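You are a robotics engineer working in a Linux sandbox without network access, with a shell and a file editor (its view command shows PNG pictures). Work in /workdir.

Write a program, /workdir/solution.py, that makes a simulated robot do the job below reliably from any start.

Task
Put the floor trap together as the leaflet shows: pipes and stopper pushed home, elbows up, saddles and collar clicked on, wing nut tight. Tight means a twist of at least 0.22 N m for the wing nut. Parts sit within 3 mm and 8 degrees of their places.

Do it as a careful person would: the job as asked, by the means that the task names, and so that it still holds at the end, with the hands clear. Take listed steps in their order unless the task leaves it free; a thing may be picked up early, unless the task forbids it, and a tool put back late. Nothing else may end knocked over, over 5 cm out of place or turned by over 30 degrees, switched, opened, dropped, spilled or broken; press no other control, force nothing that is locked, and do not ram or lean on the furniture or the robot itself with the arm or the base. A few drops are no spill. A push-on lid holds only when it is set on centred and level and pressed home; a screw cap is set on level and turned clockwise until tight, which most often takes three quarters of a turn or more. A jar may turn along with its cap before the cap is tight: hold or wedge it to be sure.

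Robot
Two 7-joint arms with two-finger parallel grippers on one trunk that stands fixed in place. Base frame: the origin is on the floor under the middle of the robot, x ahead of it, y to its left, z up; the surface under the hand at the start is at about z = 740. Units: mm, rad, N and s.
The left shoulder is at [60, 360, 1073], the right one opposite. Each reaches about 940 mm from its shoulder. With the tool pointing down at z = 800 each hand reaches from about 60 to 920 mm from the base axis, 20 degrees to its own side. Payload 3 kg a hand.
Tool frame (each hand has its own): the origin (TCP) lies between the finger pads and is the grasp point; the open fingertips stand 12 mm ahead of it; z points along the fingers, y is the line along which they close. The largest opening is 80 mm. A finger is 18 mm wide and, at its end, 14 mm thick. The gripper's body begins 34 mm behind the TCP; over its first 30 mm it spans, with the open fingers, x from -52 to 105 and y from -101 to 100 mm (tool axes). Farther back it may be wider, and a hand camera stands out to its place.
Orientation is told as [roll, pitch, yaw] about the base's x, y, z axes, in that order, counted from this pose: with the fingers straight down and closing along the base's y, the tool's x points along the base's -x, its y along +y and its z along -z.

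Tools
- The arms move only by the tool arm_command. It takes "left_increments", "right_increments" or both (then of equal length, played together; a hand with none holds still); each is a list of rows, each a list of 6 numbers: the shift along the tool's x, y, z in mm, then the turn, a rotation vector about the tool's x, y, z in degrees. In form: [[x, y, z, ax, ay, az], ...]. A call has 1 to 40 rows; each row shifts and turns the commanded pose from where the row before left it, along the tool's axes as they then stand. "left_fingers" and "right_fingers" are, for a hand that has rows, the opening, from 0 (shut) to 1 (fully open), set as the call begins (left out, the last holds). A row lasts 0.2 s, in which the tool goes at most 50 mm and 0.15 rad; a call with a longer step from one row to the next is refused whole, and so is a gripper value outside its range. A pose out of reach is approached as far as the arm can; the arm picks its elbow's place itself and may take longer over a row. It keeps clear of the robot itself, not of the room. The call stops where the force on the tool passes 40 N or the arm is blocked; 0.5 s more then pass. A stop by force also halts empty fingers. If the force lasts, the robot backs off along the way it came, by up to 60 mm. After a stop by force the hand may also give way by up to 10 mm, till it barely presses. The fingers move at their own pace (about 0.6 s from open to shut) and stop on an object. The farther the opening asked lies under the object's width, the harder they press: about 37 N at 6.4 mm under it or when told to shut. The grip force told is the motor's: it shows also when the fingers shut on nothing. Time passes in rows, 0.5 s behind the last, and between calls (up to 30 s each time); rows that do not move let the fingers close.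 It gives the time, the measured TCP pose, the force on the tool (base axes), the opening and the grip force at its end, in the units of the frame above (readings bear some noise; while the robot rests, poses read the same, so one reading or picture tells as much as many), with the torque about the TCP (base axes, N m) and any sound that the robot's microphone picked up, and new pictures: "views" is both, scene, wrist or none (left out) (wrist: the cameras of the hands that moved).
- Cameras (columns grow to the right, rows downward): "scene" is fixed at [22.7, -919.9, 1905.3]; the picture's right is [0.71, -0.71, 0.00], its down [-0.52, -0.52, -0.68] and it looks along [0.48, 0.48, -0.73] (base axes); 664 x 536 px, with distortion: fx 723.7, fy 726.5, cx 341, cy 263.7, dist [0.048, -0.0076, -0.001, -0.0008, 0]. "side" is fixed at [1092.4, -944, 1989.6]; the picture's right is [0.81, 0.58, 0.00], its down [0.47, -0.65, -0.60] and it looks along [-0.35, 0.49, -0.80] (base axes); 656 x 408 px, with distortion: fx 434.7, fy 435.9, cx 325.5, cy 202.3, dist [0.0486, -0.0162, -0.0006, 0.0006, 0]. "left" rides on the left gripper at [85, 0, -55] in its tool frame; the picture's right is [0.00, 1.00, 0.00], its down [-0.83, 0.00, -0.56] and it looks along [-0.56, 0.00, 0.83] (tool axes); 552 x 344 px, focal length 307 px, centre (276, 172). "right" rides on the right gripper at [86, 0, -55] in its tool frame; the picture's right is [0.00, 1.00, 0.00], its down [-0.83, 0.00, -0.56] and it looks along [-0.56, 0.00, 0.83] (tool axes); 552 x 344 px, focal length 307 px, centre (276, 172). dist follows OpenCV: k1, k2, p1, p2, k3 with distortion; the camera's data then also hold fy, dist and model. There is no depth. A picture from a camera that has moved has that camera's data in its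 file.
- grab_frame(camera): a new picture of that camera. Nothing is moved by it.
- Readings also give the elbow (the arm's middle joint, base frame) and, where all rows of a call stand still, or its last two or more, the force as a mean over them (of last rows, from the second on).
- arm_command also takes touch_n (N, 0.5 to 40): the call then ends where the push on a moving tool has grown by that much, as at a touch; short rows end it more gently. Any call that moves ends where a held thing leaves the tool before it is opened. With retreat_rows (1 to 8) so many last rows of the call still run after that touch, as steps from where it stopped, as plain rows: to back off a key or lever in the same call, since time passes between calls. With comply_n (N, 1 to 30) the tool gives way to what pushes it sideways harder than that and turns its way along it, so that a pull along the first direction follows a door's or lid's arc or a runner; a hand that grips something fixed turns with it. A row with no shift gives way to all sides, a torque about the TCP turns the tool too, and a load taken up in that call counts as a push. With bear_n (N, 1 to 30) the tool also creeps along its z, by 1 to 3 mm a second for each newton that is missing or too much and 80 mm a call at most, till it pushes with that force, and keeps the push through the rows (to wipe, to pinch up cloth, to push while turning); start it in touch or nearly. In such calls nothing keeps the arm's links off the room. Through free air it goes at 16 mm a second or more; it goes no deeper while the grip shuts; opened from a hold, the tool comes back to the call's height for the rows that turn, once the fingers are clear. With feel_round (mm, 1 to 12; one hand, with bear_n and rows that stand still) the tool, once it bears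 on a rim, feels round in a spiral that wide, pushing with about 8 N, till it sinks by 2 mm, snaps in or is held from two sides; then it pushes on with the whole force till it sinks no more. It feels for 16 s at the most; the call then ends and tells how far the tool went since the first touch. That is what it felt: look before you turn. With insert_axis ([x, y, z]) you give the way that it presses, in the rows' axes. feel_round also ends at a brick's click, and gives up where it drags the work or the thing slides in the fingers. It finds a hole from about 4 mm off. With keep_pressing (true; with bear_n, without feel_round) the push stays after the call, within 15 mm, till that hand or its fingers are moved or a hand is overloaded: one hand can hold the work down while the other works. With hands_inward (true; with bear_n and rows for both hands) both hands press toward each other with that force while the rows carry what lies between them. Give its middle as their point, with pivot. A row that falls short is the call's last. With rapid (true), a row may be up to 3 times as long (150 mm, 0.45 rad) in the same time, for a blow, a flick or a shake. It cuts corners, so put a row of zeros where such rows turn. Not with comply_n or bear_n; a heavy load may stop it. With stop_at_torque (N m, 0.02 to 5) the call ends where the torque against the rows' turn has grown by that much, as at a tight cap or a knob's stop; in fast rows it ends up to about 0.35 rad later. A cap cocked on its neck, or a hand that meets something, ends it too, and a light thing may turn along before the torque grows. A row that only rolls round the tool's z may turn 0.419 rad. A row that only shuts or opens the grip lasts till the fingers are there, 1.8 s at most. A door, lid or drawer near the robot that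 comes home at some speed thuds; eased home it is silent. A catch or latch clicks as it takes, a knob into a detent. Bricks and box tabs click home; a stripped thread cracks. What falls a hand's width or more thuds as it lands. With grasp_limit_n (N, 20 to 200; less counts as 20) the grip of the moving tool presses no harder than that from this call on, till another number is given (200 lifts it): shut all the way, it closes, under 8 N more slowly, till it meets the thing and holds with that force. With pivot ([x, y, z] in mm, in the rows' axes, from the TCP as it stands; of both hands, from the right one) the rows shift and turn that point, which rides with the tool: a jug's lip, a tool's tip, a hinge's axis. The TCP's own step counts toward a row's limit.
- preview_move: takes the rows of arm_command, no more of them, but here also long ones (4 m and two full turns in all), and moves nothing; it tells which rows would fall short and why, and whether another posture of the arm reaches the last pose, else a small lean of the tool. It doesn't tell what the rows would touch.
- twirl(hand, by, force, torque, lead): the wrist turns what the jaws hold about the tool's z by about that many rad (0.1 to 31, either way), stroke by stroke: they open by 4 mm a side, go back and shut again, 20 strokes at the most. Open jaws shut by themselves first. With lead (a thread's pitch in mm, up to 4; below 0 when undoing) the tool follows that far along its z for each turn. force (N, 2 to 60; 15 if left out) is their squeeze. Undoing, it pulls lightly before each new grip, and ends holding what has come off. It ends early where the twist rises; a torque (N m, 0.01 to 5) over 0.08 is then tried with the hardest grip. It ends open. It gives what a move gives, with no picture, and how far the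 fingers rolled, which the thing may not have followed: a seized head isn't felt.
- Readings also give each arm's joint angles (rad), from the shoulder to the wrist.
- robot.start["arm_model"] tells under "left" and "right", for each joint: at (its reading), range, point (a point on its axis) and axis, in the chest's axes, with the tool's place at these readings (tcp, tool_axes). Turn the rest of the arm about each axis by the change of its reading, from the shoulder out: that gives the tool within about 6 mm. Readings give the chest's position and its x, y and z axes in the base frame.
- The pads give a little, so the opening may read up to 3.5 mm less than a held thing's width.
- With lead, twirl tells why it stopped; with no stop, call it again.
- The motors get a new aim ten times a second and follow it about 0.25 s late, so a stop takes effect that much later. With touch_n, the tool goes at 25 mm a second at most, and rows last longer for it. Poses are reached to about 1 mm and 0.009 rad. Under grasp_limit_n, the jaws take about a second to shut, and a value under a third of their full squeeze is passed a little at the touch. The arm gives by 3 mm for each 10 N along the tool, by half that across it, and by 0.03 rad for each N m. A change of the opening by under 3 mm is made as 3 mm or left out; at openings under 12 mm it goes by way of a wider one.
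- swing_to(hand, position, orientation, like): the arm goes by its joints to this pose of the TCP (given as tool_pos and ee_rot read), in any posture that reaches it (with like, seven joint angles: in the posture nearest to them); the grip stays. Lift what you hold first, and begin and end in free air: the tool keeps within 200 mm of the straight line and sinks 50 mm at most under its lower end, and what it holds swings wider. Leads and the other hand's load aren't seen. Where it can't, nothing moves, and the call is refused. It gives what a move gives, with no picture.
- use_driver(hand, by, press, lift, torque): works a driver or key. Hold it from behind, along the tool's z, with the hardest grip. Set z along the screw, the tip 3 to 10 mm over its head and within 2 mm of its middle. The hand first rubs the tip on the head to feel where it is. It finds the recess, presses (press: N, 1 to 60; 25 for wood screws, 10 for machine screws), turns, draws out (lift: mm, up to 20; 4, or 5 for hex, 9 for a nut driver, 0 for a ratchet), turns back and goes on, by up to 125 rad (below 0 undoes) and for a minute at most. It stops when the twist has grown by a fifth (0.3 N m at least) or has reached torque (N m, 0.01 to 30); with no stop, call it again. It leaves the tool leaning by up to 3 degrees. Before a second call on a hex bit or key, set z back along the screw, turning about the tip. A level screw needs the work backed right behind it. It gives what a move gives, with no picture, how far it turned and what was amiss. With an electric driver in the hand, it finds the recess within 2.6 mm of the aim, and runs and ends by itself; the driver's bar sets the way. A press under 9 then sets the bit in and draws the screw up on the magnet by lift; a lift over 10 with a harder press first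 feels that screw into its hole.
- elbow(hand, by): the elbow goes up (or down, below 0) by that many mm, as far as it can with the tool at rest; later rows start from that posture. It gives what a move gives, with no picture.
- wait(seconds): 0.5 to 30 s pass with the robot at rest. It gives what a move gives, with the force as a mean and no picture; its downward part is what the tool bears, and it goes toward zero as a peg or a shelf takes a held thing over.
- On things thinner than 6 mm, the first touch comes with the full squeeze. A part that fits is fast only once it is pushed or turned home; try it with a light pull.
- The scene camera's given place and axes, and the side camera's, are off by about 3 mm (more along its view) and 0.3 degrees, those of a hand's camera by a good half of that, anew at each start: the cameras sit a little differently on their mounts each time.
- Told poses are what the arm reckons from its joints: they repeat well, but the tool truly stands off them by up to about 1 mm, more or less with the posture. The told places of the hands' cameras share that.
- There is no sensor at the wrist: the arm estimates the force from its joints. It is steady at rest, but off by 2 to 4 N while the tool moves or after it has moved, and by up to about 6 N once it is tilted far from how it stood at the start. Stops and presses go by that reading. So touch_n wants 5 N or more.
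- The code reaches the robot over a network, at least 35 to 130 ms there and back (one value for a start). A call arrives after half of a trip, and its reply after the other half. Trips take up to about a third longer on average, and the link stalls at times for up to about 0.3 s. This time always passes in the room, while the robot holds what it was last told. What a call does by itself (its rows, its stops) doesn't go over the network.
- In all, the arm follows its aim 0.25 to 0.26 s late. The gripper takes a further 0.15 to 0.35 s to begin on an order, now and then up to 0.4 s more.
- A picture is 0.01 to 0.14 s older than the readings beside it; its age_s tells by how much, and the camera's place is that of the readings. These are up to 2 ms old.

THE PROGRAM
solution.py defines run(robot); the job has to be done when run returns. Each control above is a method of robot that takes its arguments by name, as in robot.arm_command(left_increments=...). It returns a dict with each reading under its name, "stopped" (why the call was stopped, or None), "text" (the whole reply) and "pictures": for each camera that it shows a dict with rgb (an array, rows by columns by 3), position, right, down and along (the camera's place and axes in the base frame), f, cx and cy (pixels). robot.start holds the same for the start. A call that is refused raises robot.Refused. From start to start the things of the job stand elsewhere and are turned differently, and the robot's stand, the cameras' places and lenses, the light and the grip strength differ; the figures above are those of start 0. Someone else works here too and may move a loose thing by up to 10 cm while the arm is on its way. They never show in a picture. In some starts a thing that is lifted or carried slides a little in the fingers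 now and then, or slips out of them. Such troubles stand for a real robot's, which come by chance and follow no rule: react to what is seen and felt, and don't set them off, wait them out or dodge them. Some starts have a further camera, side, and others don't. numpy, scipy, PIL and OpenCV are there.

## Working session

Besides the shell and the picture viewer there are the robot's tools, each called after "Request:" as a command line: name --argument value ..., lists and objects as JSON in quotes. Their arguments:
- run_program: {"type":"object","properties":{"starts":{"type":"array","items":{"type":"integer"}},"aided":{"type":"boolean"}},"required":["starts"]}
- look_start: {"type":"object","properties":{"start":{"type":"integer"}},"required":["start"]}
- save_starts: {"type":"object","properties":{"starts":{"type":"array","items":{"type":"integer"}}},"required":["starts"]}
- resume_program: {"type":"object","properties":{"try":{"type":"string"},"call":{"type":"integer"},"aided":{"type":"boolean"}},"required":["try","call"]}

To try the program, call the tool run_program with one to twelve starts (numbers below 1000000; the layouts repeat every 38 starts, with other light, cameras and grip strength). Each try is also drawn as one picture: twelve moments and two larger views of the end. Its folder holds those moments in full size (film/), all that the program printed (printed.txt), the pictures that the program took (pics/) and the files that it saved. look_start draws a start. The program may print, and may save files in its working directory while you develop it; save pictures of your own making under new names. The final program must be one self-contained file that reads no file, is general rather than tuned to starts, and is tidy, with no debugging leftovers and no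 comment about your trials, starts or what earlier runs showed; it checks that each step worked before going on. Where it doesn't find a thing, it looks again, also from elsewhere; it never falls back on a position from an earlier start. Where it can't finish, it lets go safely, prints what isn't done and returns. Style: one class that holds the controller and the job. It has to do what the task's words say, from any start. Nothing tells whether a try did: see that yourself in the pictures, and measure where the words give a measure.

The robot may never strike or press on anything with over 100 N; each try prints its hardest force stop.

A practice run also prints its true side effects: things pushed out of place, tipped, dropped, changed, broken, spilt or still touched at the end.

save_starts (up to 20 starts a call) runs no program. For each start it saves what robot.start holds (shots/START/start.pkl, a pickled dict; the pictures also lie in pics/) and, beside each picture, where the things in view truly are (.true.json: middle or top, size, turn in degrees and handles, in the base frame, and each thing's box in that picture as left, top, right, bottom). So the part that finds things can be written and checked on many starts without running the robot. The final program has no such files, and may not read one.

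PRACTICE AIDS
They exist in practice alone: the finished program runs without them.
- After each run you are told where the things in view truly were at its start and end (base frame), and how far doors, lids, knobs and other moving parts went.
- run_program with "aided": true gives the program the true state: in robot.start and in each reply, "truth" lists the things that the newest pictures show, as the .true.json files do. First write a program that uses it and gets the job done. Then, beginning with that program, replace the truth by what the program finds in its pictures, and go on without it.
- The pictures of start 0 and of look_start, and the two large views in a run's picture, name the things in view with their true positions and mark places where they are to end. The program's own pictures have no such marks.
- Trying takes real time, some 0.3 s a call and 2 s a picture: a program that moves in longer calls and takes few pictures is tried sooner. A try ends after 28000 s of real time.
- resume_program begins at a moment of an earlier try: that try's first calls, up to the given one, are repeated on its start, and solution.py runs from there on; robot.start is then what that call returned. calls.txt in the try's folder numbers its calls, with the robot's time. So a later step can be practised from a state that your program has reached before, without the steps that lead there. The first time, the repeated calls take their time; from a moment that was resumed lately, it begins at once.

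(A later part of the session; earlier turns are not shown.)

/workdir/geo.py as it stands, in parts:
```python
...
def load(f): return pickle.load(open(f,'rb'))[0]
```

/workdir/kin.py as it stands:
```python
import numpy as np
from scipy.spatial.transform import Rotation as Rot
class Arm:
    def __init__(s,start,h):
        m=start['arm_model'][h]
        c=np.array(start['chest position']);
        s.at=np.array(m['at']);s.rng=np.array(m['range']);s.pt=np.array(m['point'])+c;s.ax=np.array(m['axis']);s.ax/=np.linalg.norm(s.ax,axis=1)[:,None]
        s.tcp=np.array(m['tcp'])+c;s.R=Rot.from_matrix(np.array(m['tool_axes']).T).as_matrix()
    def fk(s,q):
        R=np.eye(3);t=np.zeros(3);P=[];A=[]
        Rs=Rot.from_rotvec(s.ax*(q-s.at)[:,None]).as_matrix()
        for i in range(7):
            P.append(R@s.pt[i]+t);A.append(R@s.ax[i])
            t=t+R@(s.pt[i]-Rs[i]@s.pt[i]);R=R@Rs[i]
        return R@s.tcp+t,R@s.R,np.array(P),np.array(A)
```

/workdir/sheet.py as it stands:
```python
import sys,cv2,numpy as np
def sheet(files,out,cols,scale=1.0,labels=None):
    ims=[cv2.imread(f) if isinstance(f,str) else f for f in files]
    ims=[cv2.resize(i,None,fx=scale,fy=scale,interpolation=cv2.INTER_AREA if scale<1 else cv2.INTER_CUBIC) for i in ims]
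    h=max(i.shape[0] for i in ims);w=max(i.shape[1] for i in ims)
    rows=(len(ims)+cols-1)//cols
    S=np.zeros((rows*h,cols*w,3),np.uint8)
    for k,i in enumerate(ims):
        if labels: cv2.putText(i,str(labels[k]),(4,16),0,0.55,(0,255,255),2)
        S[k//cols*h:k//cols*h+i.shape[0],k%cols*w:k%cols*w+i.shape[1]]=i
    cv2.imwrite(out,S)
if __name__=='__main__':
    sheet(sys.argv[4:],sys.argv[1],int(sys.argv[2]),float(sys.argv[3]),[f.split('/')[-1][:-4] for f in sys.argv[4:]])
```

```bash
cd /workdir; ls runs
```

```text
003_start6
004_start0
005_start0
006_start0
007_start0
008_start0
009_start0
010_start0
011_start0
012_start0
013_start0
014_start0
014_start1
014_start10
014_start12
014_start17
014_start21
014_start24
014_start28
```

```bash
cd /workdir; python3 - <<'EOF'
import pickle,numpy as np,cv2
from sheet import sheet
st,shots,things=pickle.load(open('runs/014_start17/survey.pkl','rb'))
print(len(things),sorted(set(t['name'] for t in things)))
for s in [0,1,10,12,17,21,24,28]:
    a,b,c=pickle.load(open(f'runs/014_start{s}/survey.pkl','rb'));print(s,[t for t in c if t['name'] not in('test bung','siphon baffle','sealing lid','inlet branch','pipe saddle','blanking stopper','outlet pipe','riser collar','wing nut')])
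sheet([s[4]['rgb'][::-1,::-1,::-1].copy() for s in shots],'tmp/a.png',5,0.7,[s[0]+s[1] for s in shots])
EOF
cat m_parts.py m_trap3.py | head -90
```

```text
16 ['blanking stopper', 'inlet branch', 'leaflet', 'outlet pipe', 'pipe saddle', 'riser collar', 'sealing lid', 'siphon baffle', 'test bung', 'wing nut']
0 [{'name': 'leaflet', 'centre': [1028.0, -122.0, 873.0], 'size': [420.0, 193.0, 265.0], 'yaw': -91.0, 'tilt': 0, 'foot_top_z': [740.0, 1005.0]}]
1 [{'name': 'leaflet', 'centre': [990.0, 70.0, 873.0], 'size': [420.0, 193.0, 265.0], 'yaw': -90.0, 'tilt': 0, 'foot_top_z': [740.0, 1005.0]}]
10 [{'name': 'leaflet', 'centre': [1029.0, 24.0, 873.0], 'size': [420.0, 193.0, 265.0], 'yaw': -85.0, 'tilt': 0, 'foot_top_z': [740.0, 1005.0]}]
12 [{'name': 'leaflet', 'centre': [1032.0, 154.0, 873.0], 'size': [420.0, 193.0, 265.0], 'yaw': -84.0, 'tilt': 0, 'foot_top_z': [740.0, 1005.0]}]
17 [{'name': 'leaflet', 'centre': [997.0, 20.0, 873.0], 'size': [420.0, 193.0, 265.0], 'yaw': -90.0, 'tilt': 0, 'foot_top_z': [740.0, 1005.0]}]
21 [{'name': 'leaflet', 'centre': [1021.0, 67.0, 873.0], 'size': [420.0, 193.0, 265.0], 'yaw': -89.0, 'tilt': 0, 'foot_top_z': [740.0, 1005.0]}]
24 [{'name': 'leaflet', 'centre': [988.0, 34.0, 873.0], 'size': [420.0, 193.0, 265.0], 'yaw': -88.0, 'tilt': 0, 'foot_top_z': [740.0, 1005.0]}]
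28 [{'name': 'leaflet', 'centre': [1040.0, -134.0, 873.0], 'size': [420.0, 193.0, 265.0], 'yaw': -90.0, 'tilt': 0, 'foot_top_z': [740.0, 1005.0]}]
from meas import *
AX=turn(Y,90)  # local z -> +x
AY=turn(X,90)  # local z -> -y, local y -> z
YZ=np.array([[0,0,1,0],[1,0,0,0],[0,1,0,0],[0,0,0,1.]]) # local (y,z,x)
def pose(p): return shift(p.x,p.y,p.z)@turn(Z,p.yaw)@turn(Y,p.pit)
def branch(p,v): return placed([tube(p.pi,p.pr,p.tip,p.sh,AX),tube(0,p.er,p.sh,0,AX),tube(p.ei,p.er,p.eb,p.top),box(-p.fx,p.fx,-p.fy,p.fy,p.f0,p.f1)],pose(p))
def outlet(p,v): return placed([tube(p.pi,p.pr,-50,p.sh,AX),tube(p.si,p.sr,p.sh,p.end,AX)],pose(p))
def stop(p,v):
    a=np.radians(22.5+45*np.arange(8));return placed([tube(0,p.pr,p.tip,p.sh,AX),prism(p.af/np.cos(np.pi/8)*np.c_[np.cos(a),np.sin(a)],p.sh,21.5,AX)],pose(p))
def bung(p,v): return placed([tube(0,p.pr,0,p.z1),tube(0,p.fr,p.z1,p.z2),box(-p.hx,p.hx,-p.hy,p.hy,p.z2,p.z3)],pose(p))
def lid(p,v): return placed([tube(0,p.pr,0,p.z1),tube(0,p.fr,p.z1,p.z2),tube(p.hi,p.hr,p.z2,p.z3)],pose(p))
def collar(p,v): return placed([tube(p.ri,p.ro,p.z1,p.z2),tube(55.4,p.ro,0,p.z1)],pose(p))
def baffle(p,v): return placed([box(-p.t,p.t,-p.w,p.w,0,p.h),box(-p.t,p.t,-p.tw,p.tw,p.h,p.th)],pose(p))+[box(p.x+p.c0,p.x+p.c1,p.y-p.cw,p.y+p.cw,740,p.ch),box(p.x+p.c2,p.x+p.c3,p.y-p.cw,p.y+p.cw,740,p.ch)]
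def nut(p,v): return placed([tube(p.ri,p.ro,0,p.h)]+[prism([(7,p.a),(p.b,p.c),(p.d,p.e),(p.f,p.g),(7,p.i)],-p.t,p.t,turn(Z,k)@AY) for k in (0,180)],pose(p))
def saddle(p,v):
    S=[tube(p.fi,p.fr,0,p.fh,shift(0,s*p.fy)) for s in (1,-1)]+[box(-p.bx,p.bx,-p.by,p.by,p.b0,p.b1)]
    a=np.radians(np.linspace(p.a0,180-p.a0,9))
    for u,w in zip(a,a[1:]): S.append(prism([(r*np.cos(k),p.az+r*np.sin(k)) for r,k in ((p.ri,u),(p.ro,u),(p.ro,w),(p.ri,w))],-p.t,p.t,YZ))
    return placed(S,pose(p))
J={'branch':(branch,4,dict(x=571.5,y=329,z=765,yaw=89,pit=-3,pi=17,pr=20,tip=-97.5,sh=-28,er=23.5,ei=21.5,eb=-20,top=51,fx=15,fy=15,f0=-25,f1=-21),[571,292,777],80),
'outlet':(outlet,3,dict(x=818,y=295,z=772,yaw=90,pit=-2,pi=22,pr=25,sh=25,si=25,sr=28.5,end=50),[818,295,772],70),
'stop':(stop,3,dict(x=832,y=193,z=762.6,yaw=88,pit=0,pr=20,tip=-21.5,sh=-3.5,af=22.6),[832,193,763],42),
'bung':(bung,3,dict(x=559,y=162,z=740,yaw=79,pit=0,pr=20,z1=14,z2=17,z3=33,fr=23.5,hx=16,hy=6),[559,162,756],36),
'lid':(lid,2,dict(x=676,y=-575,z=740,yaw=0,pit=0,pr=51,z1=7,z2=11,z3=25,fr=58,hi=4.5,hr=16),[676,-575,752],70),
'collar':(collar,2,dict(x=939,y=-485,z=740,yaw=0,pit=0,ri=52,ro=59,z1=10,z2=38),[939,-485,760],75),
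'baffle':(baffle,2,dict(x=782,y=-355,z=744,yaw=0,pit=2,t=2,w=42,h=70,tw=16,th=86,c0=-14,c1=-4,c2=2,c3=12,cw=48,ch=760),[782,-355,790],70),
'nut':(nut,4,dict(x=564,y=-389,z=740,yaw=14,pit=0,ri=4,ro=9,h=12,a=3,b=18,c=8,d=22,e=18,f=16,g=21,i=12,t=1.8),[564,-389,750],32),
'saddle':(saddle,4,dict(x=545,y=-513,z=748,yaw=-84,pit=91,fi=4.5,fr=8,fh=22,fy=31,bx=8,by=13,b0=46,b1=58,a0=0,az=22,ri=21.5,ro=26,t=6),[548,-542,748],55)}
if __name__=='__main__':
    ims=[]
    for n in sys.argv[1:]:
        m,k,p,t,h=J[n];V=[bview(f'{n}{i}') for i in range(k)]
        if n in('outlet','stop','branch'): V+=[bview(f'{q}{i}') for q in('outlet','stop') if q!=n and n!='branch' for i in range(3)]
        print(n);p=fit(m,p,['x','y','yaw'],V,(10,6,4))
        p=fit(m,p,[a for a in p if not(a in('z','pit') and n in('bung','lid','collar','nut'))],V,(6,4,3,3,2,2),sig=dict(z=.5))
        show(m,p,V[:2],t,h,390,2,'tmp/c.png');ims.append(cv2.imread('tmp/c.png'))
    sheet(ims,'tmp/a.png',2)
from m_trap2 import *
V=[bview(f't{i}') for i in range(11)]
p.update(rcx=0,x=695,y=-80,ol=85,ro=55,ri=51.5,zr=857,bx0=-160,bx1=100,by0=-190,by1=190,slope=0,a1=72,a2=144,pr=102,sl=80,g0=15,g1=19,g2=24,g3=28,pz=773,wz=754,zb=752,oo=29,oz=813,sz=777,zt=923,gz=853)
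p=fit(model,p,['x','y','zr','yaw'],V,(4,3))
p=fit(model,p,['bx0','bx1','by0','by1'],V,(15,8,4),sig=dict(bx0=50,by0=50,by1=50))
A=['x','y','yaw','zr','ri','ro','zb','rr','zt','a1','a2','sl','sz','so','si','slope','pr','pl','wr','wz','prad','pz','ol','oz','oo','oslope','bx0','bx1','by0','by1','g0','g1','g2','g3','gy','gz']
p=fit(model,p,A,V,(4,3,3,2,2,2),sig=sig)
pickle.dump(p,open('tmp/trap.pkl','wb'))
show(model,p,[V[i] for i in (2,6,10)],[695,-80,815],120,620)
```

View /workdir/tmp/a.png

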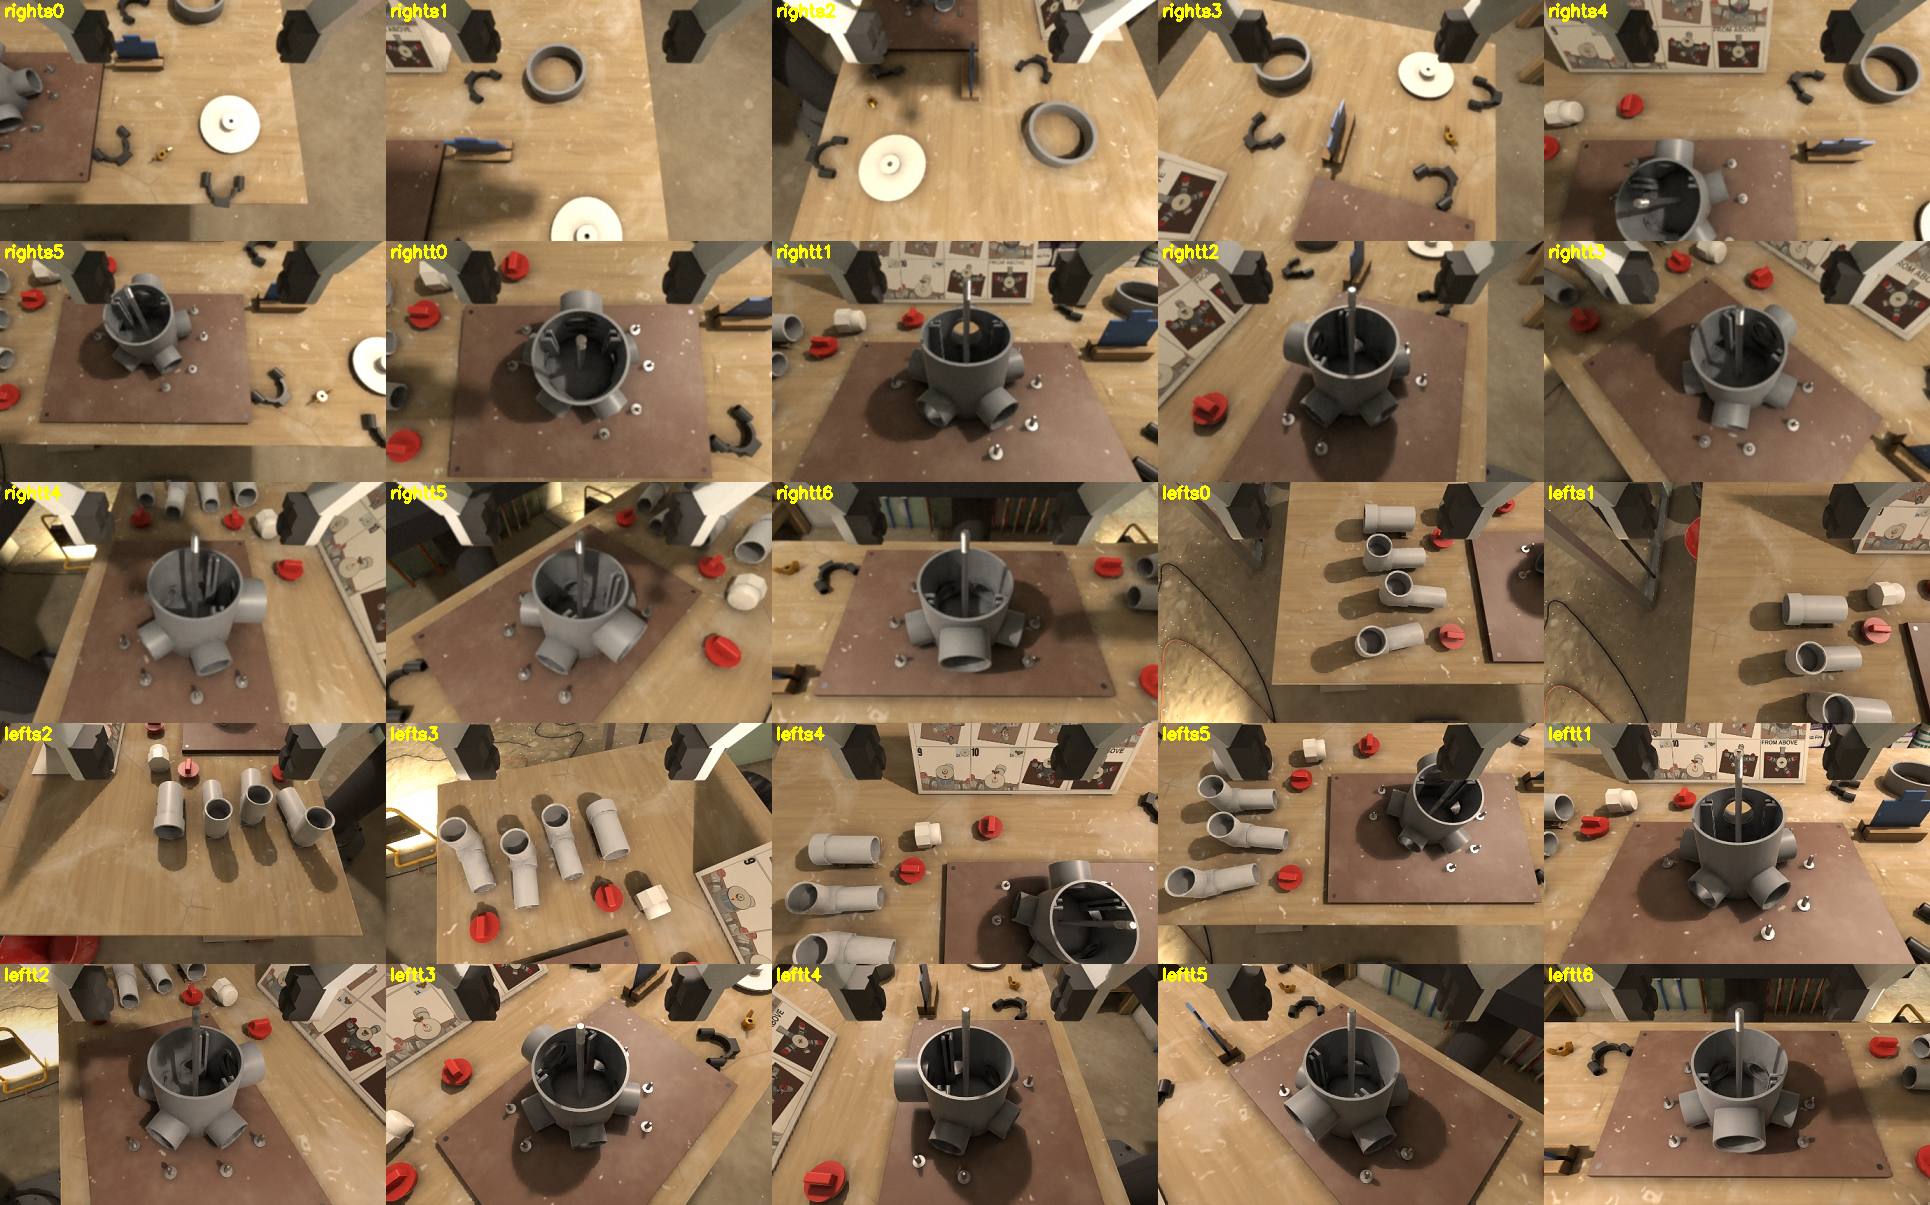

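```bash
cd /workdir; cat m_trap2.py | head -30; python3 -c "
import pickle
from meas import *
print({k:round(float(v),2) for k,v in pickle.load(open('tmp/trap.pkl','rb')).items()})"; cat m_grip.py m_x.py | head -40; python3 - <<'EOF'
import pickle,numpy as np,cv2
from sheet import sheet
fs=['runs/006_start0/%s.png'%n for n in('outlet0','outlet1','outlet2','baffle0','baffle1','stop0','branch1','t6')]+['runs/013_start0/s0.png']
sheet(fs,'tmp/a.png',3,1.1)
EOF
```

```text
from m_trap import *
def model(p,v):
    B=shift(p.x,p.y,0)@turn(Z,p.yaw)
    S=[tube(p.ri,p.ro,p.zb,p.zr),tube(0,p.rr,p.zb,p.zt)]
    for az,pins in ((p.a1,1),(-p.a1,1),(-p.a2,1),(p.a2,0)):
        F=turn(Z,az)
        S.append(tube(p.si,p.so,52,p.sl,F@shift(p.sl,0,p.sz)@turn(Y,90-p.slope)@shift(0,0,-p.sl)))
        if pins:
            for s in (1,-1):
                S+=[tube(0,p.wr,p.zb,p.wz,F@shift(p.pr,s*p.pl)),tube(0,p.prad,p.wz,p.pz,F@shift(p.pr,s*p.pl))]
    S.append(tube(p.oi,p.oo,52,p.ol,shift(p.ol,0,p.oz)@turn(Y,90+p.oslope)@shift(0,0,-p.ol)))
    S.append(box(p.bx0,p.bx1,p.by0,p.by1,740,p.zb))
    for s in (1,-1):
        for x0,x1,y1 in ((p.g0,p.g1,48),(p.g2,p.g3,45)):
            S.append(box(x0,x1,*sorted((s*p.gy,s*y1)),760,p.gz))
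    return placed(S,B)
p.update(rcx=2.5,bx1=95,bx0=-165,oo=29.5,ol=90,g0=14,g1=17.5,g2=22.5,g3=26,gy=35,gz=850)
C=['rcx','rcy','rcz','rca','rcb','rcc'];sig=dict(rca=.3,rcb=.3,rcc=.3)
if __name__=='__main__':
    p=fit(model,p,['x','y','zr']+C[:3],V,(8,6,4,3))
    p=fit(model,p,['bx0','bx1','by0','by1'],V,(25,15,8,4),sig=dict(bx0=50,by0=50,by1=50))
    A=['x','y','yaw','zr','ri','ro','zb','rr','zt','a1','a2','sl','sz','so','si','slope','pr','pl','wr','wz','prad','pz','ol','oz','oo','oslope','bx0','bx1','by0','by1','g0','g1','g2','g3','gy','gz']
    p=fit(model,p,A+C,V,(5,4,3,3,2,2),sig=sig)
    pickle.dump(p,open('tmp/trap.pkl','wb'))
    show(model,p,[V[i] for i in (0,2,6,7,8,10)],[695,-80,815],120,620)
{'x': 694.8, 'y': -80.17, 'yaw': -0.07, 'ri': 51.71, 'ro': 55.13, 'zb': 752.32, 'zr': 857.04, 'rr': 3.88, 'zt': 921.7, 'a1': 72.04, 'a2': 144.01, 'si': 22.34, 'so': 24.08, 'sl': 81.1, 'sz': 776.87, 'slope': -0.28, 'wr': 7.98, 'wz': 755.01, 'pr': 103.11, 'pl': 31.03, 'prad': 3.21, 'pz': 771.32, 'oi': 26.0, 'oo': 29.05, 'ol': 85.1, 'oz': 814.02, 'oslope': -0.19, 'bx0': -164.45, 'bx1': 104.54, 'by0': -194.41, 'by1': 194.12, 'rcx': 0.0, 'g0': 17.15, 'g1': 18.06, 'g2': 26.53, 'g3': 26.53, 'gy': 33.89, 'gz': 852.44}
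from meas import *
d='runs/007_start0/'
def gv(k):
    v=view(d+f'g{k}.pkl','left');v.T=v.T@nudge([.38,-.23,1.2,-.06,.07,-.02]);p,R=pickle.load(open(d+f'g{k}.pose','rb'));v.G=np.eye(4);v.G[:3,:3]=R;v.G[:3,3]=p;return v
def plane(k,ax,a0,a1,z0,z1,res,step):
    v=gv(k);A,Zs=np.meshgrid(np.arange(a0,a1,res),np.arange(z0,z1,res));P=np.zeros((*A.shape,3));P[...,ax]=A;P[...,2]=Zs
    uv=proj(v,v.T,apply(v.G,P.reshape(-1,3))).reshape(*A.shape,2).astype(np.float32)
    im=cv2.remap((255*(v.rgb[...,::-1]/255)**.7).astype(np.uint8),uv[...,0],uv[...,1],cv2.INTER_CUBIC)
    for a in range(a0,a1):
        if a%step==0: x=int((a-a0)/res);im[::4,x]=(0,255,0);cv2.putText(im,str(a),(x+2,12),0,.4,(0,0,255),1)
    for z in range(z0,z1):
        if z%step==0: y=int((z-z0)/res);im[y,::4]=(0,255,0);cv2.putText(im,str(z),(2,y-2),0,.4,(0,0,255),1)
    return im
if __name__=='__main__':
    sheet([plane(0,0,-150,130,-290,30,.5,50),plane(1,1,-140,140,-290,30,.5,50),plane(2,0,-140,140,-290,30,.5,50)],'tmp/a.png',3)
    sheet([plane(3,0,-60,120,-90,20,.2,10),plane(4,1,-90,90,-90,20,.2,10),plane(6,0,-60,120,-90,20,.2,10),plane(5,1,-90,90,-90,20,.2,10)],'tmp/b.png',2)
from m_parts import *
from kin import Arm
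import geo,glob,os
m,k,p,t,h=J['collar'];V=[bview(f'collar{i}') for i in range(2)]
best=None
for x in (937,940,943):
    q=fit(m,{**p,'x':x},['x','y'],V,(6,4));q=fit(m,q,['x','y','z','ri','ro','z1','z2'],V,(4,3,2))
show(m,q,V,t,h,450,2,'tmp/c.png')
ims=[cv2.imread('tmp/c.png')];o=[]
for n in('t10','t8','t0','t7'):
    v=bview(n);res=.15;Xs,Ys=np.meshgrid(np.arange(10,35,res),np.arange(-52,52,res),indexing='ij')
    uv=proj(v,v.T,np.stack([Xs+694.8,Ys-80.17,0*Xs+852.5],-1).reshape(-1,3)).reshape(*Xs.shape,2).astype(np.float32)
    im=cv2.remap((255*(v.rgb[...,::-1]/255)**.7).astype(np.uint8),uv[...,0],uv[...,1],cv2.INTER_CUBIC)
    for x in (17,22,27): im[int((x-10)/res),::5]=(0,255,0)
    for y in (-42,-34,34,42): im[::5,int((y+52)/res)]=(0,255,0)
    o.append(im)
sheet(o,'tmp/d.png',1);sheet([ims[0],'tmp/d.png'],'tmp/a.png',2)
s=geo.start(0);A={h:Arm(s,h) for h in('left','right')}
for f in sorted(glob.glob('runs/006_start0/*.pkl'),key=os.path.getmtime):
    v=view(f);last=pickle.load(open(f,'rb'))[1];q=np.array(last[v.h+'_joint angles']);p,R,P,_=A[v.h].fk(q)
    u=unit(P[4]-P[0]);e=P[3]-P[0];e-=u*(e@u);up=unit(Z-u*u[2])
    print(f.split('/')[-1][:-4],q,'sw %.0f'%np.degrees(np.arctan2(e@np.cross(up,u),e@up)),'err %.1f'%norm(p-v.tool[:3,3]),end=' | ')
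```

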